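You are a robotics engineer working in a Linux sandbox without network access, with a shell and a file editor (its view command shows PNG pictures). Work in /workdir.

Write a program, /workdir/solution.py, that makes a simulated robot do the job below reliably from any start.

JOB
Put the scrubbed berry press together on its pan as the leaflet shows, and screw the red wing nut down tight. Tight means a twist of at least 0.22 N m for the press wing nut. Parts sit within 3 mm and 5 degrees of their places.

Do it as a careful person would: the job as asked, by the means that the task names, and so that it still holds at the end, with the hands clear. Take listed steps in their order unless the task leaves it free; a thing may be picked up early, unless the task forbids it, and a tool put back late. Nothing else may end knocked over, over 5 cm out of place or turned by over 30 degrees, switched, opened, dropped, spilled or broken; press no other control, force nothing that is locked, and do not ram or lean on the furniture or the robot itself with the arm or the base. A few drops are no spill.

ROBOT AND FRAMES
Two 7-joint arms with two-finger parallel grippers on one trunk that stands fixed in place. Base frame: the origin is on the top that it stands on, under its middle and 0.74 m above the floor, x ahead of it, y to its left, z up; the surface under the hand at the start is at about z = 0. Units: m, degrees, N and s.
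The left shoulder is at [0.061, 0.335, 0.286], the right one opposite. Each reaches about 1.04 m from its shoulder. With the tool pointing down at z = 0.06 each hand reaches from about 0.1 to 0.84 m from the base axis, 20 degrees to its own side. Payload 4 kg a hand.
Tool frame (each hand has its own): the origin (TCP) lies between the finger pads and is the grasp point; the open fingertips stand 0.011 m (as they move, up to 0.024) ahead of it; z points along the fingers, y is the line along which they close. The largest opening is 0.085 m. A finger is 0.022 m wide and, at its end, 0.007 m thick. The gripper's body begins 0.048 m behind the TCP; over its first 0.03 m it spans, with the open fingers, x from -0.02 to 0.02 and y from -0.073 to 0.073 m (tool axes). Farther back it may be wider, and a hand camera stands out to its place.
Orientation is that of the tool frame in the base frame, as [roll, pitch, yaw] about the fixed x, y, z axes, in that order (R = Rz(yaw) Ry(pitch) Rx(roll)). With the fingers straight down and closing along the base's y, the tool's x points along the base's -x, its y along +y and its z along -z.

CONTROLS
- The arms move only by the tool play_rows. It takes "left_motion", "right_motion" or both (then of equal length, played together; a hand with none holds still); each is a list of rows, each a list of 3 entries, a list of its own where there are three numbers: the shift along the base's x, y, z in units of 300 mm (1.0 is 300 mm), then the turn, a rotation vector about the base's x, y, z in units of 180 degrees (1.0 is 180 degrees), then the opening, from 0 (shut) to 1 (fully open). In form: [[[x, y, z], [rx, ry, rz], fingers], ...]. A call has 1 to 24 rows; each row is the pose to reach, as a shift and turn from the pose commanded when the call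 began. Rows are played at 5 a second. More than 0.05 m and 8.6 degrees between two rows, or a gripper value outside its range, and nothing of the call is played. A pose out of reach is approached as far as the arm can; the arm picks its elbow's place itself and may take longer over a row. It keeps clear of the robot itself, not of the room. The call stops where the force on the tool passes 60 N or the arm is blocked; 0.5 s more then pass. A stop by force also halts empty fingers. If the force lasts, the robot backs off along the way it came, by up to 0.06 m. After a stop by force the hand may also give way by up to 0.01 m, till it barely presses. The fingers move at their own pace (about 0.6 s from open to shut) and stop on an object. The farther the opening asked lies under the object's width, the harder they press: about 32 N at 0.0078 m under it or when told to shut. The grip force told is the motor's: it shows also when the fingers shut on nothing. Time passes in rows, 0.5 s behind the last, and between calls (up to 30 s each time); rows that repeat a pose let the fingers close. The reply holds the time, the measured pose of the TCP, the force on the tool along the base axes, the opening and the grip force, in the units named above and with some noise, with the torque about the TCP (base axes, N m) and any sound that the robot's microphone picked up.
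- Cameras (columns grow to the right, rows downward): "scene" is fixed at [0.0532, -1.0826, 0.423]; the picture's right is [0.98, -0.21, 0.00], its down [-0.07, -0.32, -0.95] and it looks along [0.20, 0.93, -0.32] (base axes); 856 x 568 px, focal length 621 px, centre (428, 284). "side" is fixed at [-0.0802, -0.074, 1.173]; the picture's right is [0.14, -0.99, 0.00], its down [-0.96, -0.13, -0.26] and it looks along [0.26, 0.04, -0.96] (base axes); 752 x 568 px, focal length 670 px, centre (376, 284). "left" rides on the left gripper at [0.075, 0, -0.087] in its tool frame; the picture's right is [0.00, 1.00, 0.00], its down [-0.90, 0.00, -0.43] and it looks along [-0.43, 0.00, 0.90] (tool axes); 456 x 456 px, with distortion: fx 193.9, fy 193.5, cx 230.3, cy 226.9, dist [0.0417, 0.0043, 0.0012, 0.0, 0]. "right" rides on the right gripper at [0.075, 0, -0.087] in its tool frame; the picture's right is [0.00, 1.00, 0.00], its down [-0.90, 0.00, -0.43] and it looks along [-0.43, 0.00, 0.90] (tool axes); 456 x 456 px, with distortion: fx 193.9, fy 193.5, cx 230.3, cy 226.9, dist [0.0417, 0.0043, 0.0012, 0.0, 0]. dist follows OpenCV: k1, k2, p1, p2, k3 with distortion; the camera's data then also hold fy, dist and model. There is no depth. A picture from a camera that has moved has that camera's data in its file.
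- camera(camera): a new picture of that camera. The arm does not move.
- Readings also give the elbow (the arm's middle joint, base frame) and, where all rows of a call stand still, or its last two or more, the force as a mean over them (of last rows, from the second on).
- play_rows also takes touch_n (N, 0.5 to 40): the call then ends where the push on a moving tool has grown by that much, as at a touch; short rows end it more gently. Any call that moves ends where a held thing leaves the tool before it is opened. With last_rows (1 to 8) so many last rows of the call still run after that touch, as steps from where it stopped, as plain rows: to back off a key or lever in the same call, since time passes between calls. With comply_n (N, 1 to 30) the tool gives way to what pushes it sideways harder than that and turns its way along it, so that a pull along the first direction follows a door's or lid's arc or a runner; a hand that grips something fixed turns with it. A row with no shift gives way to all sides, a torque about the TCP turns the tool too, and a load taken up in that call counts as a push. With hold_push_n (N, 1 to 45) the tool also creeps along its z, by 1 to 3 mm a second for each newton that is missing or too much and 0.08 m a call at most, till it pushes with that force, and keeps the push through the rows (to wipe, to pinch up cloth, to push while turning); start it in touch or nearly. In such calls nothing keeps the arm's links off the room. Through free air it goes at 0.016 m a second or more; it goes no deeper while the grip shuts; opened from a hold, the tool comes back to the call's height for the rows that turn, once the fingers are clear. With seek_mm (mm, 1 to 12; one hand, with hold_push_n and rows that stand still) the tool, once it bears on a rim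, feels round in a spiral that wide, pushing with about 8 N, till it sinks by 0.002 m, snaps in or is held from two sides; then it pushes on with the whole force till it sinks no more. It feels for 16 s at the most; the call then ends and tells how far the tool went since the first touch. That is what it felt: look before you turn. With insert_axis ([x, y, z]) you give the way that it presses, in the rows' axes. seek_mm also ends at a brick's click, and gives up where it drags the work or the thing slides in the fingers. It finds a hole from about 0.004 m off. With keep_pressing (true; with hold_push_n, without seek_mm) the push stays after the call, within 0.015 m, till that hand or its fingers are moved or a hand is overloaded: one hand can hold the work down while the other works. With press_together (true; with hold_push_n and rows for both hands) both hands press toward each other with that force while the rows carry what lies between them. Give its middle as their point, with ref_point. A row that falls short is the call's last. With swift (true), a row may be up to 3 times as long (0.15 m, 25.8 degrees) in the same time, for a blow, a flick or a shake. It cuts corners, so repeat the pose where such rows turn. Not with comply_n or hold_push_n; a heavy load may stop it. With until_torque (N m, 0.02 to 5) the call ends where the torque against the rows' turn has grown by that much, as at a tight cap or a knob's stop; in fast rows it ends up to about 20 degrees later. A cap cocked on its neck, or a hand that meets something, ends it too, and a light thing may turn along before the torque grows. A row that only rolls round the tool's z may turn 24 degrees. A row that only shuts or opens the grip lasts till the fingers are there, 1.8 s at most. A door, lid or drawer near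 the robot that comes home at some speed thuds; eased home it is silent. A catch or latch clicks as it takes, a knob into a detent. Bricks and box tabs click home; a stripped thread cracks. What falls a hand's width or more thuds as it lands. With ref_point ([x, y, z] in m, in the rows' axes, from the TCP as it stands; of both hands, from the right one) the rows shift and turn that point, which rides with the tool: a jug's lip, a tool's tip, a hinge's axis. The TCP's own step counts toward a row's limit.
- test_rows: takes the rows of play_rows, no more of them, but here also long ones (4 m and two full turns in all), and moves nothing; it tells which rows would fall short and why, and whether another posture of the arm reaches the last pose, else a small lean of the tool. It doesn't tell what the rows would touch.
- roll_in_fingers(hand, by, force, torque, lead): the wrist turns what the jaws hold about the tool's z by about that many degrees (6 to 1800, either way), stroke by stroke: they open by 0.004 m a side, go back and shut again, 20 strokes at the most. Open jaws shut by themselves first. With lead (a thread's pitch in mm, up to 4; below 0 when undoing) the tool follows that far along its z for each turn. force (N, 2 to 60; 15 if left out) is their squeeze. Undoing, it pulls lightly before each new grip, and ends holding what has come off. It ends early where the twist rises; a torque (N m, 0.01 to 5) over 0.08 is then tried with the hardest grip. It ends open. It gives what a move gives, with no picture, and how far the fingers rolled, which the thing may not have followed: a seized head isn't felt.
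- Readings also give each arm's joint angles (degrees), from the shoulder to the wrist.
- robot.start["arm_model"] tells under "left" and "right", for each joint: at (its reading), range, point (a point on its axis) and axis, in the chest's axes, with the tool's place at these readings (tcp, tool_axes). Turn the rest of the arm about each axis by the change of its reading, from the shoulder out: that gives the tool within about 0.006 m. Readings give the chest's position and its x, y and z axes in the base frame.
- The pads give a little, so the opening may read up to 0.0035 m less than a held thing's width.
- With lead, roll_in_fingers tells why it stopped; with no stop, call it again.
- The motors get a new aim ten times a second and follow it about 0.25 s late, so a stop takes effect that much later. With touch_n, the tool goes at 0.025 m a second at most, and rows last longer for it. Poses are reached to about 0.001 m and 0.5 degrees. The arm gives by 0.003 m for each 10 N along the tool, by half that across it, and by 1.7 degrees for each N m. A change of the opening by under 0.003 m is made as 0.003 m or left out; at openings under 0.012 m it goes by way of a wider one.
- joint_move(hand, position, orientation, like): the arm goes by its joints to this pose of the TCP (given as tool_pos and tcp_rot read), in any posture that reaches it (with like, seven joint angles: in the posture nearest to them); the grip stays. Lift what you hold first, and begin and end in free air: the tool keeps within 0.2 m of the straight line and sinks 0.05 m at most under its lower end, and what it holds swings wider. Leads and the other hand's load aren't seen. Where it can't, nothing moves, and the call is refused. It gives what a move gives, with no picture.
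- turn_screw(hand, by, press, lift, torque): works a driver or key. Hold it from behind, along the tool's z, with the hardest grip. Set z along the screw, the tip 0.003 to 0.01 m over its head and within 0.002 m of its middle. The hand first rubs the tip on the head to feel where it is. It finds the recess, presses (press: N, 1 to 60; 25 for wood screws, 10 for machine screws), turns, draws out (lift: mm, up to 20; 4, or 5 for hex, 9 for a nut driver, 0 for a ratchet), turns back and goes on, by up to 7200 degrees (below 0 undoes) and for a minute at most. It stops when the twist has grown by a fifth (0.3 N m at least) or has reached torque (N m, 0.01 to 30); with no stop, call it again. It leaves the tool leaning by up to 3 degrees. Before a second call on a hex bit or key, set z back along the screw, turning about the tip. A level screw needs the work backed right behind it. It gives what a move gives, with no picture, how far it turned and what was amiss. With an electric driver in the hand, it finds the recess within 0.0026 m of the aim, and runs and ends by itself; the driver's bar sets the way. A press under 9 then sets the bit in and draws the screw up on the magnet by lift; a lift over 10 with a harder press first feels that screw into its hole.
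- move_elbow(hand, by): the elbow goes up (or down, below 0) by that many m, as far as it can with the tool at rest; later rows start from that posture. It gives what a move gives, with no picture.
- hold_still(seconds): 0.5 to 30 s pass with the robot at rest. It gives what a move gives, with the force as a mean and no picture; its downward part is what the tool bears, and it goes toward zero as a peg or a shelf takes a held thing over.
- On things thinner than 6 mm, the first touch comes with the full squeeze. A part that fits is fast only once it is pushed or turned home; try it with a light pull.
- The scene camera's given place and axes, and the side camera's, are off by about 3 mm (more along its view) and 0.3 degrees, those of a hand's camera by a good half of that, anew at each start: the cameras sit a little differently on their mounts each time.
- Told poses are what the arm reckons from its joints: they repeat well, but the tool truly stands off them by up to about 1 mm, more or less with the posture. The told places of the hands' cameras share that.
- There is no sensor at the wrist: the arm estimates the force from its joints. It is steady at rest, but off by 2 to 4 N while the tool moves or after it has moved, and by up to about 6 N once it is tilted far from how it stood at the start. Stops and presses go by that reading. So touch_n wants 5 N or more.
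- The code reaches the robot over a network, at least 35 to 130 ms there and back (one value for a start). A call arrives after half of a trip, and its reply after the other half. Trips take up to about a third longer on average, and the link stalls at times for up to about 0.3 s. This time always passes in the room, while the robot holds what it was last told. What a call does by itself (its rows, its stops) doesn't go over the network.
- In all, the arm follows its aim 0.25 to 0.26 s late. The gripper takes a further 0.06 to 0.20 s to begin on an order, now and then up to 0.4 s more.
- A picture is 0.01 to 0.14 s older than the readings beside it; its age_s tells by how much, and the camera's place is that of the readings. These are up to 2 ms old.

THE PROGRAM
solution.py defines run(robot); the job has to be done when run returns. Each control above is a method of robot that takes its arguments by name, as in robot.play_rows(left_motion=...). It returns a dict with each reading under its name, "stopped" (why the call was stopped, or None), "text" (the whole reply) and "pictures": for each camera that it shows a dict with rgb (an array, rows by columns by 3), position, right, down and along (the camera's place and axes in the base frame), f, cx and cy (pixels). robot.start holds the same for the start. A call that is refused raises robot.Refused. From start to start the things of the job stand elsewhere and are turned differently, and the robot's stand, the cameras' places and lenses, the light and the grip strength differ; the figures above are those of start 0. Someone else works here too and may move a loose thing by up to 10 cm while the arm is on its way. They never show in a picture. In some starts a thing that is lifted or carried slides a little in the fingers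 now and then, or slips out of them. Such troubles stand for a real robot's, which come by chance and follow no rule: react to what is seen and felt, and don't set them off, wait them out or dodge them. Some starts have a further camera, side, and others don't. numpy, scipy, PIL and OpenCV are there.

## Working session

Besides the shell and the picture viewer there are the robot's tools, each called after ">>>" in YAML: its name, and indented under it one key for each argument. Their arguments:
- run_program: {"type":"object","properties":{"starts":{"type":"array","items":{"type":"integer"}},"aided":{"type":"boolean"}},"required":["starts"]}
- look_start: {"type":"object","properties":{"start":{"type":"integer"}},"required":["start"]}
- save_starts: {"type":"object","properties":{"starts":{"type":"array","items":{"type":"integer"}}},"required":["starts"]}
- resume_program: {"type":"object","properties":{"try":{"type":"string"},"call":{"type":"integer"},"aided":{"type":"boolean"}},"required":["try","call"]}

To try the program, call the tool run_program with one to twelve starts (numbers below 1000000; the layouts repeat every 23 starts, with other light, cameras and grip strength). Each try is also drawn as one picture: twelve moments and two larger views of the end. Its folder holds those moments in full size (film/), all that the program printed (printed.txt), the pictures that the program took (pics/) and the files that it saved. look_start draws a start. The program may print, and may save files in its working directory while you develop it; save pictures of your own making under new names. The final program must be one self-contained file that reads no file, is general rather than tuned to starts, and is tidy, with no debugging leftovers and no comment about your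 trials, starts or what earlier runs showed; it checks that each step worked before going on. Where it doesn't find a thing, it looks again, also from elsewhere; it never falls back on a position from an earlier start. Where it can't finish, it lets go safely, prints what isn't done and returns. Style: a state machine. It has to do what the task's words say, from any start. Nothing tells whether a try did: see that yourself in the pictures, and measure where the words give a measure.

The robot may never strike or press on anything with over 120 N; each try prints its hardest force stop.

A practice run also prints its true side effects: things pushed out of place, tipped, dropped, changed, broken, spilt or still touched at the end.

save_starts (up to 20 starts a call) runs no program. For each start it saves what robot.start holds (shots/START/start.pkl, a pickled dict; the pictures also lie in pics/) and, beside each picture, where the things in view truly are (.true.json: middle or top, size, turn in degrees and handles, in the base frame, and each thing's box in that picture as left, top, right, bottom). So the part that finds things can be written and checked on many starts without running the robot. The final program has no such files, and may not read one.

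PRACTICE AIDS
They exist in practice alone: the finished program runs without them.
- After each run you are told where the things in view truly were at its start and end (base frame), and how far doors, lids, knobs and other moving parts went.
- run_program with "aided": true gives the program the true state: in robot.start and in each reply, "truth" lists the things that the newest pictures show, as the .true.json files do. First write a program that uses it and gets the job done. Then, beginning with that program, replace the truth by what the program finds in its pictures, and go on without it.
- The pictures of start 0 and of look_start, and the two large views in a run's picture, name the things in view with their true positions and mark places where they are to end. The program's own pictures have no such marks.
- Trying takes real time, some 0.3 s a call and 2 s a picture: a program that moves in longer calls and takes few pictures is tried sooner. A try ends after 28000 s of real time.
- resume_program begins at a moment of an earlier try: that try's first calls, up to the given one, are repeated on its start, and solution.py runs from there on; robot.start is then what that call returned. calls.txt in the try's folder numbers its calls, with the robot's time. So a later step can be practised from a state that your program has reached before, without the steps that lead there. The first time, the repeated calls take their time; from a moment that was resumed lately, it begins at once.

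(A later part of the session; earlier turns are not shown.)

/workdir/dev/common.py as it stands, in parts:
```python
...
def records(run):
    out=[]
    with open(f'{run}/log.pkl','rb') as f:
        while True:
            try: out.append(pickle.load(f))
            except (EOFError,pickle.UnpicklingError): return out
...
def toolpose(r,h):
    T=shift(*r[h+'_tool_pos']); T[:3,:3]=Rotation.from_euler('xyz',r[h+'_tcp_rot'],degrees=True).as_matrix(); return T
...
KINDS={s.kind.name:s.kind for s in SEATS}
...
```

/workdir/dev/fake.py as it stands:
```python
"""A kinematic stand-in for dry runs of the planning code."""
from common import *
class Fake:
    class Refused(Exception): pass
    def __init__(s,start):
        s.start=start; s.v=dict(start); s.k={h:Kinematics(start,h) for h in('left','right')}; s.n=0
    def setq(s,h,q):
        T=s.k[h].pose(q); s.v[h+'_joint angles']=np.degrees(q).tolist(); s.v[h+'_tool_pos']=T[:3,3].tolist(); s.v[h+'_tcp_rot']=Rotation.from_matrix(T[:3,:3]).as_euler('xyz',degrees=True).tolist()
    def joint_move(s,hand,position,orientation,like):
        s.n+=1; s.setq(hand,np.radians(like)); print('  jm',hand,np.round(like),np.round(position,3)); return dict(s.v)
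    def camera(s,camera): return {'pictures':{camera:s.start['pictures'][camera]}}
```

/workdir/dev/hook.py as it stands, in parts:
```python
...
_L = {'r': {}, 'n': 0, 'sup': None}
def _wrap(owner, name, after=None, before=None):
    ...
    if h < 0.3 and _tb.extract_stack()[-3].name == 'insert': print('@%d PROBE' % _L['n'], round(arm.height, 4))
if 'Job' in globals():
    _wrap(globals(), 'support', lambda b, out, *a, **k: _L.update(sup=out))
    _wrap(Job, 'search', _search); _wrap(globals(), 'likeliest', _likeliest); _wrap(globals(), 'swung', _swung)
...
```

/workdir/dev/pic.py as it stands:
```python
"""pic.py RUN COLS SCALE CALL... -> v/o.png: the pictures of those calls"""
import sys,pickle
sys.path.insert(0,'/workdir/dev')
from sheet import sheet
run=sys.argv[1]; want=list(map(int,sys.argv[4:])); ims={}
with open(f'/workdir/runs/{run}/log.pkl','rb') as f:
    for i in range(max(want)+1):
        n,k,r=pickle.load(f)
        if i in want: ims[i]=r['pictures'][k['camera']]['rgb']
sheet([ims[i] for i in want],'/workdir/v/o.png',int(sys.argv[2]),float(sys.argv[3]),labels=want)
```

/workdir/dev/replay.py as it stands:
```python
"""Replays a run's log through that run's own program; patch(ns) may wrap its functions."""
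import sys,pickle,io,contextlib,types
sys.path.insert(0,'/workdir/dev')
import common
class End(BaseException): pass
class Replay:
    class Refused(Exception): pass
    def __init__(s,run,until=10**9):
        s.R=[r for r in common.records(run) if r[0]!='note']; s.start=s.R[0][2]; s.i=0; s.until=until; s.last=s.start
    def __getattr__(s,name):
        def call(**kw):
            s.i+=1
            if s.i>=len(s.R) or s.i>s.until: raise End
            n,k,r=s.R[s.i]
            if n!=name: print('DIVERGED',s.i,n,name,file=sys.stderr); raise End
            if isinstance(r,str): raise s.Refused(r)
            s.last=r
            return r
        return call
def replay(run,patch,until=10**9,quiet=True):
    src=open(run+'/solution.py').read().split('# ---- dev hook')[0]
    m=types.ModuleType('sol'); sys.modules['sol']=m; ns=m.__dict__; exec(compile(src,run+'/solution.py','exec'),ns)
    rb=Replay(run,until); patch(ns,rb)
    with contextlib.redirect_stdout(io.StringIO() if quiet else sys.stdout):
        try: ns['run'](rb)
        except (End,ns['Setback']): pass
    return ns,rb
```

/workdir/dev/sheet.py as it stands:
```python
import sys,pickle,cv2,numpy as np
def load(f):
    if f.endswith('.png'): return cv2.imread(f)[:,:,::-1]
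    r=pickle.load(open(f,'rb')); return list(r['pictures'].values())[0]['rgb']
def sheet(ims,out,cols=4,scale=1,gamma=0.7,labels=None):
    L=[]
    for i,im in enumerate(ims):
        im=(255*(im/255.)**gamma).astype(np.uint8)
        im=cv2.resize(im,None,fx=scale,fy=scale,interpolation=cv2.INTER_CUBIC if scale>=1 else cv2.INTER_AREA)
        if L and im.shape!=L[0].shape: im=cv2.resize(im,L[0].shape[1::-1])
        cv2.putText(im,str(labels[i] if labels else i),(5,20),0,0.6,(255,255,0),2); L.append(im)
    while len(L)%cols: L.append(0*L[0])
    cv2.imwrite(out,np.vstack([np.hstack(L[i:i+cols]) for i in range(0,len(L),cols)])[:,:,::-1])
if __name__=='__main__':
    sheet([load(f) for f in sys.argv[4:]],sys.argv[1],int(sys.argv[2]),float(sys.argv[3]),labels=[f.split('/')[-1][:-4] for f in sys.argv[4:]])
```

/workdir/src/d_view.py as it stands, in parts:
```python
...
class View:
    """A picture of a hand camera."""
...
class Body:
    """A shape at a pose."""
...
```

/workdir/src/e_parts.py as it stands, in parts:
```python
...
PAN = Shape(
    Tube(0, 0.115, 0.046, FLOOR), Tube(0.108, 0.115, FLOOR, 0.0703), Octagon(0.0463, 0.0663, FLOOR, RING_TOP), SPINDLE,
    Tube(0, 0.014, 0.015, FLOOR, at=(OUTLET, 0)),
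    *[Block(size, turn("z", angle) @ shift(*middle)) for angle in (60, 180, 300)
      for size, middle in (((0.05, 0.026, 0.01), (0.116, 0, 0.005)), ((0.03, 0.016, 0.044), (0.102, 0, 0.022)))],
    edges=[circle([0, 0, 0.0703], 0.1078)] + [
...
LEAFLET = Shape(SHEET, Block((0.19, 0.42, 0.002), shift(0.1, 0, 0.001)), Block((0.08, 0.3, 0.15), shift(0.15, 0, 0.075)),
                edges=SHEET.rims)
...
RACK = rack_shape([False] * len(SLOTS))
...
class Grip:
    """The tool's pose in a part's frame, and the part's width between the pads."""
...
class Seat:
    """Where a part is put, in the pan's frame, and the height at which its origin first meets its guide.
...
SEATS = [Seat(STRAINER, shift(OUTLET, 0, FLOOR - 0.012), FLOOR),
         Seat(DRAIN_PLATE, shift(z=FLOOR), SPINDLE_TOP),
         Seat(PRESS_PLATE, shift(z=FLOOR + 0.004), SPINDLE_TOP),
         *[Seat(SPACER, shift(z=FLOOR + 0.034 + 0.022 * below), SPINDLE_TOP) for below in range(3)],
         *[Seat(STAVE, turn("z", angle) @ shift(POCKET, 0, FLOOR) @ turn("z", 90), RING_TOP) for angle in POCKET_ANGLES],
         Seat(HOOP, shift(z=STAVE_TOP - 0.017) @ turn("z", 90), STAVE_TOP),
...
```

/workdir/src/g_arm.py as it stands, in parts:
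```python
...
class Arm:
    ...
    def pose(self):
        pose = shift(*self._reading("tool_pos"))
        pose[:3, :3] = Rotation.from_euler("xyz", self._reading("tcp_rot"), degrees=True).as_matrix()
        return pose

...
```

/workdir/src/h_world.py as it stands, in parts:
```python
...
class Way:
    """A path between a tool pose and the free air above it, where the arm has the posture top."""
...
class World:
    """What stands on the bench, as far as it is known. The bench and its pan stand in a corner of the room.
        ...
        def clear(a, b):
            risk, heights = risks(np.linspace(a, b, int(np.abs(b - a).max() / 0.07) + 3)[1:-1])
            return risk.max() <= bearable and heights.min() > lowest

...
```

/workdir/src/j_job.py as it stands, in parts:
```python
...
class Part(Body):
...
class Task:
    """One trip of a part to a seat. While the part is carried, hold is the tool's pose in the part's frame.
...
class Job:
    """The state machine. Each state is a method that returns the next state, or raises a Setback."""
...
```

```bash
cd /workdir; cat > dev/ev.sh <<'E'
#!/bin/bash
# ev.sh RUN [N] -> events of a run
grep -E 'DROP|CHOOSE|Setback|search|likeliest|swung|PROBE|False|done|together|Error|File| nut ' runs/$1/printed.txt | grep -v '^   #' | grep -v 'dropped on purpose' | sed -e 's/stopped in row . (.* hand): //' -e 's/; the commanded.*//' -e 's/ cpu.*//' | cut -c1-150 | uniq -c | sed 's/^ *1 //' | head -${2:-70}
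E
chmod +x dev/ev.sh; for s in 3 4; do echo == $s; dev/ev.sh 017_start$s 60; done
```

```text
== 3
@38 found wing nut [[0.549, -0.391]]
@38 CHOOSE stave 6 right grip 0 course 0.0 tilt 0 to tilt 0 cost 0.7 [342.9, 119.1]
@66 CHOOSE stave 7 right grip 1 course 0.0 tilt 0 to tilt 0 cost 0.6 [417.0, 205.8]
@76 DROP 0.04 [0.1, 1.3, 0.0, 0.4, 0.3, -0.6] racked 7
@87 likeliest [(0.7, 324, 68), (0.62, 404, 71), (0.03, 410, 0)]
@87 search stave [410.6, 220.0, 43.9] tilt 68 err [-0.4, -0.0, -0.1] tilt 68
@87 CHOOSE stave ASIDE right grip 13 course 0.0 tilt 68 to tilt 0 cost 0.9 [453.6, 229.6]
@101 swung [-0.4, 0.0, 0.6, -0.0, 0.1, -0.0] sup 0.7 tilt 0.1 err [3.2, 0.2, 1.3] tilt 0
@105 swung [-0.1, -0.0, 0.2, -0.0, -0.1, -0.0] sup 0.78 tilt 0.1 err [3.1, 0.6, 1.1] tilt 0
@115 CHOOSE stave 7 left grip 0 course 0.0 tilt 0 to tilt 0 cost 0.6 [477.2, 149.7]
@145 CHOOSE stave 8 left grip 0 course 0.0 tilt 0 to tilt 0 cost 0.6 [460.8, 215.6]
@148 sight stave False [0.23, 94.0] [-0.0, -0.1] err [-0.5, 4.5, -0.5] tilt 8
Setback in approach: the stave is not where it was
@157 likeliest [(0.33, 589, 90), (0.29, 422, 0)]
Setback in search: the stave was not found
@188 likeliest [(0.36, 463, 78), (0.33, 529, 92), (0.32, 485, 102), (0.31, 500, 114), (0.27, 425, 19)]
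Setback in search: the stave was not found
@220 likeliest [(0.46, 442, 8), (0.38, 440, 9), (0.36, 466, 96), (0.36, 444, 1), (0.33, 579, 95)]
@220 search stave [424.1, 205.5, 79.6] tilt 8
@220 CHOOSE stave 8 left grip 1 course 0.0 tilt 8 to tilt 0 cost 0.6 [417.6, 205.3]
@223 sight stave False [0.11, 137.0] [0.0, 0.0]
Setback in approach: the stave is not where it was
@233 likeliest [(0.36, 489, 90), (0.35, 564, 92), (0.35, 481, 84), (0.29, 515, 21), (0.16, 552, 8)]
Setback in search: the stave was not found
@264 likeliest [(0.34, 445, 95), (0.19, 500, 8)]
Setback in search: the stave was not found
@295 likeliest [(0.5, 291, 86), (0.45, 270, 85), (0.39, 488, 91), (0.36, 466, 96), (0.15, 512, 8)]
@295 search stave [396.9, 142.8, 33.4] tilt 86 err [10.9, 12.8, -20.6] tilt 0
@295 CHOOSE stave 8 left grip 0 course 0.0 tilt 0 to tilt 0 cost 0.6 [431.3, 140.6]
@305 DROP 0.06 [2.2, -0.3, -0.0, 1.0, 0.3, -1.2] racked 5
@316 likeliest [(0.87, 453, 90), (0.42, 266, 0), (0.02, 472, 0)]
@316 search stave [415.6, 27.2, 5.0] tilt 90 err [1.6, 0.2, 0.0] tilt 90
@316 CHOOSE stave ASIDE left grip 19 course 0.0 tilt 86 to tilt 90 cost 0.8 [442.6, 155.4]
@319 sight stave False [0.26, 90.0] [0.0, 0.0] err [-8.9, -19.6, -16.4] tilt 0
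Setback in approach: the stave is not where it was
@328 likeliest [(0.35, 488, 18), (0.33, 486, 82), (0.28, 327, 86)]
Setback in search: the stave was not found
@359 likeliest [(0.41, 367, 86), (0.35, 499, 97), (0.29, 522, 86)]
Setback in search: the stave was not found
@389 likeliest [(0.31, 502, 77), (0.31, 352, 86), (0.3, 584, 96), (0.3, 412, 82)]
Setback in search: the stave was not found
@421 likeliest [(0.49, 480, 96), (0.42, 405, 86), (0.4, 497, 98), (0.33, 600, 106), (0.31, 487, 95)]
@421 search stave [479.7, 188.3, 61.5] tilt 96
@421 CHOOSE stave ASIDE left grip 31 course 0.0 tilt 96 to tilt 90 cost 1.0 [466.5, 233.7]
@424 sight stave False [0.02, 149.0] [0.0, 0.0]
Setback in approach: the stave is not where it was
Not done. Not in place: 6 x stave.
== 4
@39 found wing nut [[0.53, -0.222]]
@39 CHOOSE stave 6 right grip 2 course 0.0 tilt 0 to tilt 0 cost 0.7 [354.5, 321.4]
@66 CHOOSE stave 7 right grip 2 course 0.0 tilt 0 to tilt 0 cost 0.6 [393.6, 297.1]
@92 CHOOSE stave 8 right grip 1 course 0.0 tilt 0 to tilt 0 cost 0.8 [315.8, 346.2]
@119 CHOOSE stave 9 right grip 2 course 0.0 tilt 0 to tilt 0 cost 0.6 [433.4, 273.2]
@129 DROP 0.06 [1.9, -0.8, -0.0, 1.9, 2.9, -0.7] racked 5
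@148 likeliest [(0.86, 442, 105), (0.07, 446, 0)]
@148 search stave [485.1, 241.0, 17.2] tilt 105 err [0.1, -0.0, 0.2] tilt 105
@148 CHOOSE stave ASIDE left grip 11 course 0.0 tilt 105 to tilt 90 cost 1.1 [445.3, 263.8]
@164 swung [-0.3, 0.0, -1.1, 0.0, 0.8, -0.0] sup 0.87 tilt 91.0 err [-0.9, -0.1, -0.2] tilt 90
@168 swung [-0.3, -0.0, 1.0, -0.0, -0.5, 0.0] sup 0.84 tilt 89.4 err [-0.9, -0.7, -1.8] tilt 89
@178 CHOOSE stave 9 left grip 1 course 0.0 tilt 0 to tilt 0 cost 0.6 [351.0, 402.2]
@188 DROP 0.03 [0.9, 0.3, -0.0, -1.3, -0.9, -1.1] racked 4
@199 likeliest [(0.89, 447, 90), (0.78, 490, 90), (0.67, 446, 90), (0.0, 506, 0)]
@199 search stave [290.0, 398.1, 5.0] tilt 90 err [0.0, 0.1, 0.0] tilt 90
@199 CHOOSE stave 9 left grip 1 course 0.0 tilt 0 to tilt 0 cost 0.6 [389.6, 377.1]
@209 DROP 0.04 [-0.9, 2.7, -0.0, 0.9, 0.0, -0.3] racked 3
@220 likeliest [(0.77, 488, 108), (0.76, 493, 108), (0.75, 514, 108), (0.69, 516, 110), (0.56, 585, 108)]
@220 search stave [425.0, 420.3, 31.9] tilt 108 err [-1.0, 0.3, -0.1] tilt 108
@220 CHOOSE stave ASIDE left grip 26 course 0.0 tilt 108 to tilt 0 cost 0.8 [384.7, 399.9]
      2 Setback in carry: no way to the seat of the stave
@233 swung [-0.3, -0.0, -0.5, 0.0, -0.0, -0.0] sup 0.8 tilt 89.9 err [0.4, -0.7, -0.9] tilt 91
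@237 swung [-0.0, 0.0, -0.4, 0.0, -0.2, -0.0] sup 0.82 tilt 90.2 err [0.5, -0.5, -0.1] tilt 91
@245 CHOOSE stave 9 left grip 1 course 0.0 tilt 0 to tilt 0 cost 0.6 [467.6, 328.4]
@270 CHOOSE stave 10 left grip 0 course 0.0 tilt 0 to tilt 0 cost 0.6 [428.5, 352.6]
@297 CHOOSE stave 11 left grip 3 course 0.0 tilt 90 to tilt 0 cost 1.2 [489.9, 419.1]
@317 swung [-0.3, 0.0, 0.5, 0.0, -0.2, 0.0] sup 0.61 tilt 0.4 err [0.5, -0.4, -0.3] tilt 0
@321 swung [-0.1, -0.0, 0.3, 0.0, 0.1, 0.0] sup 0.55 tilt 0.4 err [-0.6, -0.2, -0.2] tilt 0
@332 CHOOSE stave ASIDE left grip 7 course 0.0 tilt 90 to tilt 0 cost 1.4 [490.9, 612.4]
@352 swung [-0.5, -0.0, 1.3, 0.0, 0.4, -0.0] sup 0.77 tilt 0.4 err [-0.8, 0.1, -0.3] tilt 0
@356 swung [-1.3, 0.0, 0.8, -0.0, -0.4, 0.0] sup 0.86 tilt 0.5 err [-1.3, 0.8, -2.0] tilt 1
@366 CHOOSE stave 12 left grip 1 course 0.0 tilt 0 to tilt 0 cost 0.7 [350.5, 401.8]
     14 Setback in choose: no grip on the stave
Not done. Not in place: 1 x stave.
```

```bash
cd /workdir; for s in 9 10 11; do echo == $s; dev/ev.sh 017_start$s 48 | grep -v swung; done
```

```text
== 9
@36 found wing nut [[0.389, -0.329]]
@36 CHOOSE stave 6 right grip 0 course 0.0 tilt 0 to tilt 0 cost 0.7 [229.7, 78.4]
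@47 DROP 0.1 [-0.9, -0.9, -0.0, -1.2, -3.5, -2.8] racked 8
@58 likeliest [(0.23, 396, 0)]
Setback in search: the stave was not found
@89 likeliest [(0.46, 427, 81), (0.32, 303, 0)]
@89 search stave [217.4, 20.5, 19.0] tilt 81 err [-2.6, 3.5, 3.0] tilt 94
@89 CHOOSE stave 6 right grip 0 course 0.0 tilt 0 to tilt 0 cost 0.6 [317.6, 105.2]
@116 CHOOSE stave 7 right grip 0 course 0.0 tilt 0 to tilt 0 cost 0.6 [185.0, 65.1]
@119 sight stave False [0.23, 94.0] [0.2, -0.1] err [-0.9, -6.2, -0.5] tilt 8
Setback in approach: the stave is not where it was
@128 likeliest [(0.52, 521, 83), (0.42, 409, 0), (0.39, 518, 46), (0.13, 544, 28)]
@128 search stave [223.2, 18.8, 23.5] tilt 83 err [3.2, 1.8, 7.5] tilt 94
@128 CHOOSE stave 7 right grip 0 course 0.0 tilt 0 to tilt 0 cost 0.6 [273.3, 91.4]
@138 DROP 0.04 [-0.4, -0.3, -0.0, -2.3, 2.0, 1.0] racked 5
@149 likeliest [(0.35, 547, 93), (0.29, 570, 122), (0.26, 548, 42), (0.25, 492, 0), (-0.0, 477, 0)]
@169 search stave [396.5, 133.4, 47.5] tilt 0
@169 CHOOSE stave 7 left grip 0 course 0.0 tilt 0 to tilt 0 cost 0.6 [396.5, 133.4]
Setback in grasp: the stave is not between the fingers
@188 likeliest [(0.9, 415, 90), (0.08, 636, 0)]
@188 search stave [423.5, 149.5, 5.0] tilt 90 err [0.5, -0.5, 0.0] tilt 90
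@188 CHOOSE stave 7 left grip 1 course 0.0 tilt 0 to tilt 0 cost 0.7 [298.2, 167.7]
@198 DROP 0.06 [-0.3, -3.0, 0.0, -2.4, 2.6, 1.0] racked 4
@209 likeliest [(0.88, 442, 91), (0.88, 437, 91), (0.87, 442, 91), (0.71, 458, 91), (0.39, 285, 0)]
@209 search stave [313.8, 84.0, 25.6] tilt 91 err [0.8, -0.0, -1.4] tilt 90
@209 CHOOSE stave ASIDE left grip 10 course 0.006 tilt 91 to tilt 90 cost 1.8 [292.6, 126.5]
@236 CHOOSE stave 7 left grip 1 course 0.0 tilt 0 to tilt 0 cost 0.7 [211.1, 141.2]
@260 CHOOSE stave 8 left grip 1 course 0.0 tilt 0 to tilt 0 cost 0.7 [254.9, 154.1]
@267 sight stave False [0.25, 96.0] [0.2, -0.2] err [-0.6, -6.1, -0.5] tilt 7
Setback in approach: the stave is not where it was
@277 likeliest [(0.39, 452, 87), (0.38, 448, 88), (0.36, 580, 99), (0.36, 529, 9), (0.33, 458, 7)]
Setback in search: the stave was not found
@309 likeliest [(0.31, 424, 84), (0.27, 378, 0)]
Setback in search: the stave was not found
@340 likeliest [(0.51, 445, 2), (0.46, 442, 1), (0.45, 368, 0), (0.44, 473, 4), (0.42, 448, 10)]
@340 search stave [251.6, 154.5, 79.1] tilt 2 err [3.6, 1.5, 25.1] tilt 8
@340 CHOOSE stave 8 left grip 1 course 0.0 tilt 0 to tilt 0 cost 0.7 [166.8, 128.0]
@365 CHOOSE stave 9 left grip 3 course 0.0 tilt 2 to tilt 0 cost 0.8 [251.1, 152.9]
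@372 sight stave False [0.28, 109.0] [0.0, 0.0] err [-1.9, -2.7, 25.1] tilt 8
Setback in approach: the stave is not where it was
@382 likeliest [(0.43, 520, 7), (0.38, 522, 2), (0.33, 460, 2)]
@382 search stave [246.8, 153.0, 69.9] tilt 7 err [-1.2, 0.0, 15.9] tilt 8
@382 CHOOSE stave 9 right grip 0 course 0.0 tilt 7 to tilt 0 cost 0.8 [252.7, 154.2]
Setback in grasp: the stave is not between the fingers
@405 likeliest [(0.44, 590, 8), (0.42, 603, 4), (0.37, 278, 0), (0.32, 415, 81)]
@405 search stave [245.1, 152.4, 68.9] tilt 8 err [-2.9, -0.6, 14.9] tilt 8
== 10
@37 found wing nut [[0.47, -0.138]]
@37 CHOOSE stave 6 right grip 0 course 0.0 tilt 0 to tilt 0 cost 0.7 [173.1, 149.2]
@47 DROP 0.06 [-0.8, -2.6, -0.0, 2.3, 2.8, -0.8] racked 8
@58 likeliest [(0.71, 479, 32), (0.71, 478, 32), (0.59, 472, 33), (0.54, 455, 38), (0.47, 528, 32)]
@58 search stave [198.1, 173.5, 64.1] tilt 32 err [0.1, 0.5, 0.1] tilt 32
@58 CHOOSE stave 6 left grip 0 course 0.0 tilt 32 to tilt 0 cost 1.3 [172.8, 173.0]
@68 sight stave False [-0.04, 40.0] [0.0, 0.0] err [0.7, -6.1, 2.0] tilt 30
Setback in approach: the stave is not where it was
@80 likeliest [(0.73, 489, 39), (0.73, 488, 39), (0.67, 510, 38), (0.64, 490, 37), (0.58, 526, 32)]
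@80 search stave [193.4, 167.9, 60.9] tilt 39 err [0.4, -0.1, -0.1] tilt 39
@80 CHOOSE stave 6 left grip 0 course 0.0 tilt 0 to tilt 0 cost 0.9 [310.0, 145.4]
@106 CHOOSE stave 7 left grip 1 course 0.0 tilt 0 to tilt 0 cost 0.7 [264.5, 147.6]
@132 CHOOSE stave 8 left grip 0 course 0.0 tilt 39 to tilt 0 cost 1.6 [163.6, 170.8]
Setback in approach: the hand met something on its way to the stave
@152 likeliest [(0.81, 378, 90), (0.81, 377, 90), (0.66, 457, 89), (0.64, 455, 90), (0.2, 482, 40)]
@152 search stave [165.0, 166.1, 25.8] tilt 90 err [-0.0, 0.1, -1.2] tilt 90
@152 CHOOSE stave ASIDE right grip 19 course 0.0 tilt 90 to tilt 90 cost 0.9 [117.9, 172.3]
@182 CHOOSE stave 8 right grip 0 course 0.0 tilt 0 to tilt 0 cost 0.6 [220.2, 214.5]
@207 CHOOSE stave 9 right grip 0 course 0.0 tilt 0 to tilt 0 cost 0.6 [218.0, 147.7]
@217 DROP 0.1 [1.2, -0.7, -0.0, 0.6, 2.6, -0.8] racked 4
@228 likeliest [(0.82, 460, 114), (0.82, 459, 113), (0.72, 415, 107), (0.66, 423, 102), (0.66, 421, 102)]
@228 search stave [212.6, 256.5, 21.6] tilt 113 err [-0.4, 1.5, -1.4] tilt 113
@228 CHOOSE stave ASIDE right grip 16 course 0.0 tilt 113 to tilt 90 cost 0.9 [210.8, 213.0]
@255 CHOOSE stave 9 right grip 0 course 0.0 tilt 0 to tilt 0 cost 0.5 [265.7, 212.7]
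@284 CHOOSE stave 10 right grip 0 course 0.0 tilt 0 to tilt 0 cost 0.7 [311.8, 211.7]
@295 DROP 0.1 [-0.8, 2.0, 0.0, -0.4, 0.6, 0.2] racked 2
@306 likeliest [(0.68, 538, 90), (0.6, 437, 90), (0.58, 435, 90), (0.58, 434, 90), (0.55, 543, 119)]
@306 search stave [300.6, 134.4, 39.2] tilt 90 err [-0.4, 0.4, -0.8] tilt 90
@306 CHOOSE stave ASIDE right grip 29 course 0.0 tilt 90 to tilt 0 cost 1.2 [305.7, 181.6]
@332 CHOOSE stave 10 right grip 0 course 0.0 tilt 0 to tilt 0 cost 1.0 [174.7, 214.2]
@363 CHOOSE stave 11 right grip 1 course 0.0 tilt 0 to tilt 0 cost 0.9 [219.1, 213.5]
@392 CHOOSE stave ASIDE right grip 6 course 0.0 tilt 90 to tilt 0 cost 0.6 [610.7, -478.0]
@419 CHOOSE stave 12 right grip 1 course 0.0 tilt 0 to tilt 0 cost 0.7 [309.7, 146.4]
@447 CHOOSE stave ASIDE right grip 12 course 0.0 tilt 90 to tilt 90 cost 0.7 [249.0, 329.6]
@472 CHOOSE stave ASIDE right grip 6 course 0.0 tilt 90 to tilt 0 cost 0.9 [489.6, 49.1]
@504 CHOOSE stave 13 right grip 0 course 0.0 tilt 0 to tilt 0 cost 0.7 [173.0, 148.8]
== 11
@42 found wing nut [[0.494, -0.35]]
@42 CHOOSE stave 6 right grip 1 course 0.0 tilt 0 to tilt 0 cost 0.8 [157.1, 31.5]
@53 DROP 0.1 [-0.4, -1.2, 0.0, -3.3, 0.1, 0.2] racked 8
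@65 likeliest [(0.29, 326, 0), (0.24, 390, 152), (0.17, 316, 150), (0.15, 367, 149), (0.15, 353, 159)]
@89 search stave [-7.0, 60.7, 47.5] tilt 0
@89 CHOOSE stave 6 left grip 0 course 0.0 tilt 0 to tilt 0 cost 0.8 [289.4, 66.9]
@114 CHOOSE stave 7 left grip 1 course 0.0 tilt 0 to tilt 0 cost 0.6 [272.5, 130.9]
@124 DROP 0.1 [-1.0, 5.9, -0.0, 0.7, 1.1, -0.6] racked 6
@135 likeliest [(0.87, 370, 90), (0.49, 545, 101), (0.49, 532, 87), (0.17, 403, 0)]
@135 search stave [267.2, 71.9, 25.7] tilt 90 err [1.2, -1.1, -1.3] tilt 90
@135 CHOOSE stave 7 left grip 1 course 0.0 tilt 0 to tilt 0 cost 0.6 [138.9, 95.3]
@160 CHOOSE stave 8 left grip 1 course 0.0 tilt 0 to tilt 0 cost 0.7 [200.4, 42.6]
@186 CHOOSE stave 9 left grip 1 course 0.0 tilt 0 to tilt 0 cost 0.7 [183.5, 106.7]
@196 DROP 0.06 [-0.1, 5.8, 0.0, -1.1, -1.8, -0.5] racked 3
@208 likeliest [(0.76, 407, 91), (0.76, 407, 90), (0.75, 410, 90), (0.69, 488, 90), (0.61, 462, 80)]
@208 search stave [167.4, 47.4, 26.1] tilt 90 err [0.4, -0.6, -0.9] tilt 90
@208 CHOOSE stave ASIDE left grip 10 course 0.0 tilt 90 to tilt 90 cost 1.4 [176.5, 94.1]
@233 CHOOSE stave 9 left grip 1 course 0.0 tilt 0 to tilt 0 cost 0.7 [245.0, 54.7]
@259 CHOOSE stave ASIDE left grip 13 course 0.0 tilt 90 to tilt 0 cost 1.7 [252.5, 117.1]
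@290 CHOOSE stave 10 left grip 1 course 0.0 tilt 0 to tilt 0 cost 0.7 [226.4, 118.1]
@318 CHOOSE stave 11 left grip 0 course 0.0 tilt 0 to tilt 0 cost 0.8 [241.4, 54.8]
@344 CHOOSE stave ASIDE left grip 14 course 0.0 tilt 90 to tilt 0 cost 0.6 [451.8, 69.9]
@371 PROBE 0.1001
@383 CHOOSE stave 12 right grip 0 course 0.0 tilt 0 to tilt 0 cost 0.7 [136.0, 94.6]
     14 Setback in choose: no grip on the stave
Not done. Not in place: 1 x stave.
```

```bash
cd /workdir; for s in 15 16 17; do echo == $s; dev/ev.sh 017_start$s 48 | grep -v swung; done
```

```text
== 15
@40 found wing nut [[0.518, -0.184]]
@40 CHOOSE stave 6 right grip 0 course 0.0 tilt 0 to tilt 0 cost 0.8 [245.7, 179.8]
@51 DROP 0.06 [-1.5, -1.4, 0.0, 0.6, -1.7, -0.6] racked 8
@63 likeliest [(0.81, 406, 112), (0.81, 405, 112), (0.02, 512, 0)]
@63 search stave [263.5, 138.0, 21.0] tilt 112 err [-0.5, -0.0, -2.0] tilt 112
@63 CHOOSE stave 6 right grip 0 course 0.0 tilt 0 to tilt 0 cost 0.7 [291.3, 178.8]
@91 CHOOSE stave 7 right grip 0 course 0.0 tilt 0 to tilt 0 cost 0.7 [337.4, 177.9]
@117 CHOOSE stave 8 right grip 0 course 0.0 tilt 0 to tilt 0 cost 0.7 [246.9, 245.6]
@146 CHOOSE stave 9 right grip 0 course 0.0 tilt 0 to tilt 0 cost 0.8 [383.7, 176.8]
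@157 DROP 0.1 [-0.1, 3.7, 0.0, 2.3, 1.8, 0.3] racked 4
@168 likeliest [(0.86, 461, 103), (0.86, 460, 103), (0.86, 459, 103), (0.86, 457, 103), (0.86, 456, 103)]
@168 search stave [382.6, 105.6, 16.0] tilt 103 err [-0.4, -0.4, -1.0] tilt 103
@168 CHOOSE stave ASIDE left grip 12 course 0.006 tilt 103 to tilt 90 cost 1.3 [401.1, 147.9]
@194 CHOOSE stave 9 left grip 0 course 0.0 tilt 0 to tilt 0 cost 0.8 [384.7, 242.9]
@204 DROP 0.06 [1.6, 2.1, 0.0, -0.0, -2.1, 0.7] racked 3
@216 likeliest [(0.77, 506, 20), (0.55, 477, 14), (0.48, 477, 13), (0.4, 571, 89), (0.39, 503, 32)]
@216 search stave [351.6, 245.3, 67.6] tilt 20 err [-0.4, -0.7, -0.4] tilt 20
@216 CHOOSE stave 9 left grip 3 course 0.0 tilt 20 to tilt 0 cost 1.4 [367.8, 242.8]
Setback in approach: the hand met something on its way to the stave
@234 likeliest [(0.76, 550, 20), (0.75, 546, 21), (0.43, 481, 22), (0.42, 494, 16), (0.42, 456, 90)]
@234 search stave [351.6, 245.9, 67.6] tilt 20 err [-0.4, -0.1, -0.4] tilt 20
@234 CHOOSE stave 9 left grip 3 course 0.0 tilt 20 to tilt 0 cost 1.3 [367.8, 243.3]
Setback in approach: the hand met something on its way to the stave
@252 likeliest [(0.74, 507, 20), (0.74, 506, 20), (0.74, 503, 21), (0.55, 471, 31), (0.48, 488, 21)]
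@252 search stave [351.8, 245.6, 67.6] tilt 20 err [-0.2, -0.4, -0.4] tilt 21
@252 CHOOSE stave 9 right grip 0 course 0.0 tilt 20 to tilt 0 cost 1.5 [368.2, 243.3]
Setback in approach: the hand met something on its way to the stave
@273 likeliest [(0.74, 542, 21), (0.73, 537, 21), (0.51, 553, 21), (0.48, 522, 27), (0.35, 489, 11)]
@273 search stave [351.2, 244.8, 66.0] tilt 21 err [-0.8, -0.2, -2.0] tilt 21
@273 CHOOSE stave 9 right grip 1 course 0.0 tilt 21 to tilt 0 cost 1.3 [367.9, 242.5]
Setback in approach: the hand met something on its way to the stave
@291 likeliest [(0.72, 521, 21), (0.7, 517, 22), (0.56, 478, 31), (0.46, 536, 23), (0.37, 453, 38)]
@291 search stave [350.8, 244.8, 67.3] tilt 21 err [-1.2, -0.2, -0.7] tilt 22
@291 CHOOSE stave 9 right grip 1 course 0.0 tilt 21 to tilt 0 cost 1.0 [367.9, 243.0]
Setback in approach: the hand met something on its way to the stave
@308 likeliest [(0.77, 506, 22), (0.77, 497, 22), (0.6, 481, 32), (0.47, 513, 31), (0.37, 588, 99)]
@308 search stave [350.8, 244.8, 67.9] tilt 22 err [-1.2, -0.2, -0.1] tilt 22
@308 CHOOSE stave 9 right grip 0 course 0.0 tilt 22 to tilt 0 cost 1.1 [368.4, 243.6]
Setback in grasp: the stave is not between the fingers
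@327 likeliest [(0.88, 387, 87), (0.87, 386, 87), (0.87, 385, 87), (0.78, 472, 83), (0.75, 456, 90)]
@327 search stave [457.8, 184.2, 10.4] tilt 87 err [-0.2, 0.2, -0.6] tilt 88
@327 CHOOSE stave 9 right grip 1 course 0.0 tilt 0 to tilt 0 cost 0.6 [294.1, 245.5]
@353 CHOOSE stave 10 right grip 1 course 0.0 tilt 0 to tilt 0 cost 0.7 [339.8, 244.3]
@361 sight stave False [0.27, 96.0] [-0.0, 0.0]
Setback in approach: the stave is not where it was
@371 likeliest [(0.9, 273, 90), (0.89, 275, 90), (0.75, 356, 82), (0.74, 345, 79), (0.73, 367, 84)]
== 16
@36 found wing nut [[0.456, -0.479]]
@36 CHOOSE stave 6 right grip 0 course 0.0 tilt 0 to tilt 0 cost 0.7 [183.5, 164.5]
@64 CHOOSE stave 7 right grip 0 course 0.0 tilt 0 to tilt 0 cost 0.6 [230.3, 164.4]
@90 CHOOSE stave 8 right grip 0 course 0.0 tilt 0 to tilt 0 cost 0.6 [276.3, 164.2]
@115 CHOOSE stave 9 right grip 0 course 0.0 tilt 0 to tilt 0 cost 0.6 [230.5, 230.3]
@144 CHOOSE stave 10 right grip 0 course 0.0 tilt 0 to tilt 0 cost 0.6 [322.4, 163.6]
@154 DROP 0.06 [-2.2, -1.8, -0.0, -3.8, 2.7, -0.1] racked 4
@165 likeliest [(0.88, 485, 90), (0.74, 533, 89), (0.06, 485, 0)]
@165 search stave [405.0, 122.8, 5.0] tilt 90 err [-0.0, -1.2, 0.0] tilt 90
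@165 CHOOSE stave 10 right grip 0 course 0.0 tilt 0 to tilt 0 cost 0.6 [276.4, 229.9]
@175 DROP 0.1 [0.2, -2.4, 0.0, -3.0, 2.0, -0.2] racked 3
@186 likeliest [(0.76, 525, 92), (0.62, 496, 91), (0.61, 500, 90), (0.55, 531, 105), (0.53, 560, 121)]
@186 search stave [277.1, 284.6, 38.6] tilt 92 err [0.1, -0.4, -0.4] tilt 92
@186 CHOOSE stave ASIDE left grip 25 course 0.0 tilt 92 to tilt 0 cost 2.0 [276.9, 237.1]
@220 CHOOSE stave 10 left grip 3 course 0.0 tilt 0 to tilt 0 cost 0.6 [320.8, 230.4]
@248 CHOOSE stave 11 right grip 0 course 0.0 tilt 0 to tilt 0 cost 0.8 [183.0, 228.7]
@261 DROP 0.03 [0.9, 0.9, 0.0, 1.2, 3.8, -1.8] racked 2
@270 likeliest [(0.71, 450, 115), (0.62, 369, 127), (0.6, 449, 127), (0.56, 451, 114), (0.55, 447, 112)]
@270 search stave [195.2, 273.4, 35.0] tilt 115 err [0.2, -0.6, 0.0] tilt 114
@270 CHOOSE stave ASIDE right grip 32 course 0.0 tilt 115 to tilt 90 cost 0.6 [195.7, 230.3]
@295 CHOOSE stave 11 right grip 0 course 0.0 tilt 0 to tilt 0 cost 0.7 [184.4, 162.9]
@322 CHOOSE stave ASIDE left grip 10 course 0.0 tilt 90 to tilt 90 cost 0.9 [395.7, 169.4]
@352 CHOOSE stave ASIDE left grip 14 course 0.0 tilt 90 to tilt 0 cost 0.6 [527.9, 379.9]
@386 CHOOSE stave 12 right grip 0 course 0.0 tilt 0 to tilt 0 cost 0.7 [183.1, 163.2]
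Setback in approach: no way leads there
     11 Setback in search: no way leads there
Not done. Not in place: 2 x stave.
== 17
@40 found wing nut [[0.553, -0.078]]
@40 CHOOSE stave 6 right grip 1 course 0.0 tilt 0 to tilt 0 cost 0.7 [306.7, 343.4]
@51 DROP 0.06 [0.5, -1.0, 0.0, 4.3, 2.7, -0.2] racked 8
@69 likeliest [(0.7, 491, 90), (0.56, 502, 106), (0.4, 542, 89), (0.4, 461, 75), (0.39, 456, 109)]
@69 search stave [320.8, 415.6, 38.7] tilt 90 err [-0.2, -0.4, -1.3] tilt 90
@69 CHOOSE stave 6 left grip 5 course 0.0 tilt 90 to tilt 0 cost 1.0 [318.4, 368.2]
@100 CHOOSE stave 7 left grip 1 course 0.0 tilt 0 to tilt 0 cost 0.7 [443.5, 362.1]
@128 CHOOSE stave 8 left grip 0 course 0.0 tilt 0 to tilt 0 cost 0.7 [434.9, 427.1]
@139 DROP 0.06 [-0.7, -5.9, -0.0, -2.2, -0.9, -1.3] racked 6
@150 likeliest [(0.93, 411, 90), (0.8, 502, 90), (0.09, 471, 0)]
@150 search stave [494.2, 474.5, 5.0] tilt 90 err [0.2, -0.5, 0.0] tilt 90
@150 CHOOSE stave 8 left grip 0 course 0.0 tilt 0 to tilt 0 cost 0.7 [398.5, 355.7]
@179 CHOOSE stave 9 left grip 1 course 0.0 tilt 0 to tilt 0 cost 0.7 [389.0, 421.2]
@207 CHOOSE stave 10 left grip 0 course 0.0 tilt 0 to tilt 0 cost 0.9 [352.8, 349.3]
@233 CHOOSE stave 11 left grip 0 course 0.0 tilt 0 to tilt 0 cost 0.9 [343.2, 414.9]
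@240 sight stave False [0.24, 96.0] [0.0, -0.1] err [-0.6, 4.6, -0.5] tilt 7
Setback in approach: the stave is not where it was
@250 likeliest [(0.31, 423, 0)]
Setback in search: the stave was not found
@279 likeliest [(0.16, 467, 0)]
Setback in search: the stave was not found
@309 likeliest [(0.45, 383, 13), (0.41, 470, 1), (0.35, 490, 94), (0.35, 366, 0)]
@309 search stave [423.2, 427.2, 68.5] tilt 13
@309 CHOOSE stave 11 left grip 1 course 0.0 tilt 13 to tilt 0 cost 0.9 [434.1, 426.7]
@316 sight stave False [0.29, 108.0] [0.0, 0.0]
Setback in approach: the stave is not where it was
@326 likeliest [(0.41, 505, 93), (0.34, 562, 82), (0.28, 446, 82), (0.27, 479, 12), (0.26, 564, 80)]
Setback in search: the stave was not found
@357 likeliest [(0.19, 532, 12)]
Setback in search: the stave was not found
@385 likeliest [(0.35, 470, 88), (0.35, 394, 79), (0.32, 520, 9), (0.26, 454, 12)]
Setback in search: the stave was not found
@414 likeliest [(0.29, 486, 87), (0.22, 499, 12)]
Setback in search: the stave was not found
@443 likeliest [(0.39, 498, 89), (0.38, 436, 12)]
Setback in search: the stave was not found
@472 likeliest [(0.39, 521, 98), (0.38, 500, 78), (0.26, 398, 146), (0.24, 480, 12)]
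Setback in search: the stave was not found
@502 likeliest [(0.3, 464, 98), (0.2, 504, 12)]
Setback in search: the stave was not found
@532 likeliest [(0.45, 392, 11), (0.41, 510, 95), (0.3, 405, 82), (0.27, 560, 84), (0.18, 563, 12)]
@532 search stave [355.9, 415.4, 90.3] tilt 11
@532 CHOOSE stave 11 left grip 2 course 0.0 tilt 11 to tilt 0 cost 0.7 [347.0, 416.2]
Setback in grasp: the stave is not between the fingers
@552 likeliest [(0.42, 557, 87), (0.39, 455, 88), (0.21, 536, 9)]
@552 search stave [444.4, 401.4, 33.7] tilt 87
```

```bash
cd /workdir; cat > dev/snap.py <<'E'
def _snapshot(job, what, n):
    w, t = job.world, job.task
    if not w or not job.parts: return None
    return dict(what=what, n=n, parts=[(p.kind.name, p.pose.copy(), SEATS.index(p.seat) if p.seat else None, p in w.things) for p in job.parts],
                rack=job.rack.pose.copy(), pan=w.pan.pose, pans=[job.pans[a].pose for a in job.arms], leaf=w.furniture[-1].pose if w.furniture[-1].shape is LEAFLET else None,
                lens=[(a.lens.mount, a.lens.cast) for a in job.arms], q=[a.posture for a in job.arms], opening=[a.opening for a in job.arms], active=job.active and job.arms.index(job.active), setbacks=job.setbacks,
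                task=t and dict(part=job.parts.index(t.part), arm=job.arms.index(t.arm), foot=t.foot.copy(), seat=t.seat.pose, grip=(t.grip.pose, t.grip.width), end=t.way.end, course=t.way.course, top=t.way.top, hold=t.hold))
E
python3 - <<'E'
s=open('/workdir/dev/hook.py').read()
s=s.replace("if 'Job' in globals():\n", open('/workdir/dev/snap.py').read()+"""def _snap(what):
    def before(job):
        with open('snap.pkl', 'ab') as f: _pickle.dump(_snapshot(job, what, _L['n']), f)
    return before
if 'Job' in globals():
    for _w in ('choose', 'search', 'approach', 'carry'): _wrap(Job, _w, None, _snap(_w))
""")
open('/workdir/dev/hook.py','w').write(s)
E
cat > dev/t20.py <<'E'
"""snap.pkl by replay"""
from replay import *
def dump(run,until):
    f=open(run+'/snap.pkl','wb')
    def patch(ns,rb):
        exec(open('/workdir/dev/snap.py').read(),ns); ns['_L']={'n':0}
        for w in ('choose','search','approach','carry'):
            def g(s,w=w,h=getattr(ns['Job'],w)):
                pickle.dump(ns['_snapshot'](s,w,rb.i),f); f.flush(); return h(s)
            g.__name__=w; setattr(ns['Job'],w,g)
    replay(run,patch,until)
for a in sys.argv[1:]:
    r,u=a.split(':'); dump('runs/'+r,int(u)); print(a,flush=True)
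E
(python3 dev/t20.py 017_start3:158 017_start9:278 017_start4:999 017_start10:160 > /tmp/a.txt 2>&1 &) ; (python3 dev/t20.py 017_start15:235 017_start16:999 017_start17:251 017_start11:999 > /tmp/b.txt 2>&1 &)
cat >> dev/fake.py <<'E'
def snaps(run):
    out=[]
    with open(f'/workdir/runs/{run}/snap.pkl','rb') as f:
        while True:
            try: s=pickle.load(f)
            except (EOFError,pickle.UnpicklingError): return out
            if s: out.append(s)
_R={}
def recs(run):
    if run not in _R: _R.clear(); _R[run]=records('/workdir/runs/'+run)
    return _R[run]
def restore(run,n,what=None):
    """the job as it was at the last snapshot up to call n"""
    s=[s for s in snaps(run) if s['n']<=n and what in(None,s['what'])][-1]; f=Fake(recs(run)[0][2]); j=Job(f)
    for a,q,(m,c),o in zip(j.arms,s['q'],s['lens'],s['opening']): f.setq(a.hand,q); a.lens.mount,a.lens.cast=m,c; f.v[a.hand+'_gripper_width']=o
    j.readings.values.update(f.v)
    j.world=w=World(j.arms,Body(PAN,s['pan'])); j.pans={a:Body(PAN,p) for a,p in zip(j.arms,s['pans'])}
    if s['leaf'] is not None: w.furniture[-1]=Body(LEAFLET,s['leaf'])
    j.rack=Body(RACK,s['rack']); j.parts=[Part(KINDS[k].shape,p,KINDS[k],None if i is None else SEATS[i]) for k,p,i,_ in s['parts']]
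    w.things=[j.rack]+[p for p,x in zip(j.parts,s['parts']) if x[3]]; j.active=None if s['active'] is None else j.arms[s['active']]; j.setbacks=s['setbacks']; t=s['task']
    if t:
        p=j.parts[t['part']]; seat=next((x for x in SEATS if np.allclose(x.pose,t['seat']) and x.kind is p.kind),None) or Seat(p.kind,t['seat'],0)
        j.task=Task(p,seat,j.arms[t['arm']],Grip(*t['grip']),Way(t['end'],t['course'],0,t['top']),t['foot'],t['hold'])
    j.snap=s; j.run_name=run
    return j
def views_of(j,a,b):
    R=recs(j.run_name); V=[]; last=R[0][2]
    for i,(n,kw,r) in enumerate(R[:b+1]):
        if isinstance(r,dict) and 'left_tool_pos' in r: last=r
        if n=='camera' and i>=a:
            h=kw['camera']; arm=j.arms[h=='right']; v=View(r['pictures'][h],arm.lens,toolpose(last,h),min(.085,last[h+'_gripper_width'])); v.n=i; v.truth=r.get('truth') or []; V.append(v)
    return V
def staves_only():
    Job.open_seats=property(lambda s:[seat for seat in SEATS[6:14] if not any(p.seat is seat for p in s.parts)])
E
grep -E '^   #(21[7-9]|22[0-5]) ' runs/017_start15/printed.txt | cut -c1-230;  grep -E '^   #(38[3-9]) ' runs/017_start16/printed.txt | cut -c1-200; python3 dev/pic.py 017_start3 3 1.2 148 151 153 155 157 114
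```

```text
   #217 461.5s(626) joint l 0 {'like': [11, 14, -33, 107, 27, 76, -37]} [0.3631, 0.2241, 0.2604] [-158.2, 1.9, -16.4] F [1.0, -0.1, 0.2] T [0.3, 0.15, -0.06] w 0.0851 0.0 q [13, 13, -30, 107, 26, 75, -36]   
   #218 464.8s(629) joint l 0 {'like': [0, 11, -66, 115, 43, 87, 13]} [0.333, 0.2398, 0.31] [-155.6, 32.6, -85.2] F [-0.7, -0.6, -0.5] T [0.26, -0.11, 0.03] w 0.0851 0.0 q [1, 10, -64, 115, 42, 86, 13]   
   #219 466.3s(630) play_ l 5  [0.3324, 0.2399, 0.1756] [-155.6, 32.6, -85.2] F [0.6, -1.6, 0.4] T [0.27, 0.1, 0.01] w 0.0851 0.1 q [17, 30, -54, 129, 56, 77, -17]   
   #220 camera {'camera': 'left'} 
   #221 468.0s(632) play_ l 5 {'touch_n': 7.0} [0.3335, 0.2402, 0.1605] [-155.3, 33.0, -85.0] F [0.5, -1.4, -0.2] T [0.29, 0.22, 0.08] w 0.0301 0.0 q [19, 33, -53, 130, 58, 77, -20]   
   #222 camera {'camera': 'left'} 
   #223 470.6s(635) play_ l 11 {'touch_n': 7.0} [0.3338, 0.2411, 0.1315] [-155.3, 32.9, -85.1] F [0.2, -2.3, 0.8] T [0.37, 0.16, 0.08] w 0.0301 0.0 q [22, 37, -50, 132, 62, 74, -26] stopped in row 9 (left hand): the force on the t
   #224 473.5s(638) play_ l 12  [0.3329, 0.2405, 0.3089] [-155.3, 32.8, -85.2] F [-0.7, -2.2, 0.5] T [0.33, 0.15, -0.03] w 0.0301 0.1 q [3, 10, -62, 116, 42, 86, 13]   
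   #225 477.6s(641) joint l 0 {'like': [-23, 11, -56, 112, 23, 79, 80]} [0.3155, 0.2987, 0.2625] [164.7, 14.6, -123.9] F [1.4, -1.0, -0.4] T [0.11, 0.02, 0.39] w 0.0301 0.0 q [-22, 11, -55, 112, 23, 78, 80]   
   #383 751.9s(960) play_ l 5  [0.1642, 0.1627, 0.1212] [136.9, -90.0, 43.4] F [-2.0, -0.6, 3.9] T [-0.05, 0.76, -0.19] w 0.0449 0.2 q [153, 75, 14, 133, -145, -60, -3]   
   #384 752.9s(961) play_ l 2  [0.1642, 0.1627, 0.151] [-46.2, -90.0, -133.5] F [-1.6, 0.0, 2.5] T [0.01, 0.52, -0.36] w 0.066 0.1 q [154, 70, 16, 136, -145, -62, -2]   
   #385 camera {'camera': 'left'} 
   #386 755.3s(964) play_ l 4  [0.1634, 0.162, 0.3098] [-56.9, -90.0, -122.7] F [-1.9, -0.8, 2.8] T [0.11, 0.66, -0.17] w 0.066 0.1 q [156, 38, 22, 141, -140, -84, 12]   
   #387 775.1s(1024) play_ l 3  [0.1634, 0.162, 0.3097] [-56.5, -90.0, -123.1] F [-2.0, -0.7, 2.9] T [0.1, 0.69, -0.17] w 0.0739 0.0 q [156, 38, 22, 141, -140, -84, 12]   
   #388 776.0s(1025) play_ l 1  [0.1634, 0.162, 0.3097] [-56.2, -90.0, -123.4] F [-1.9, -0.8, 2.7] T [0.1, 0.64, -0.16] w 0.0739 0.0 q [156, 38, 22, 141, -140, -84, 12]   
```

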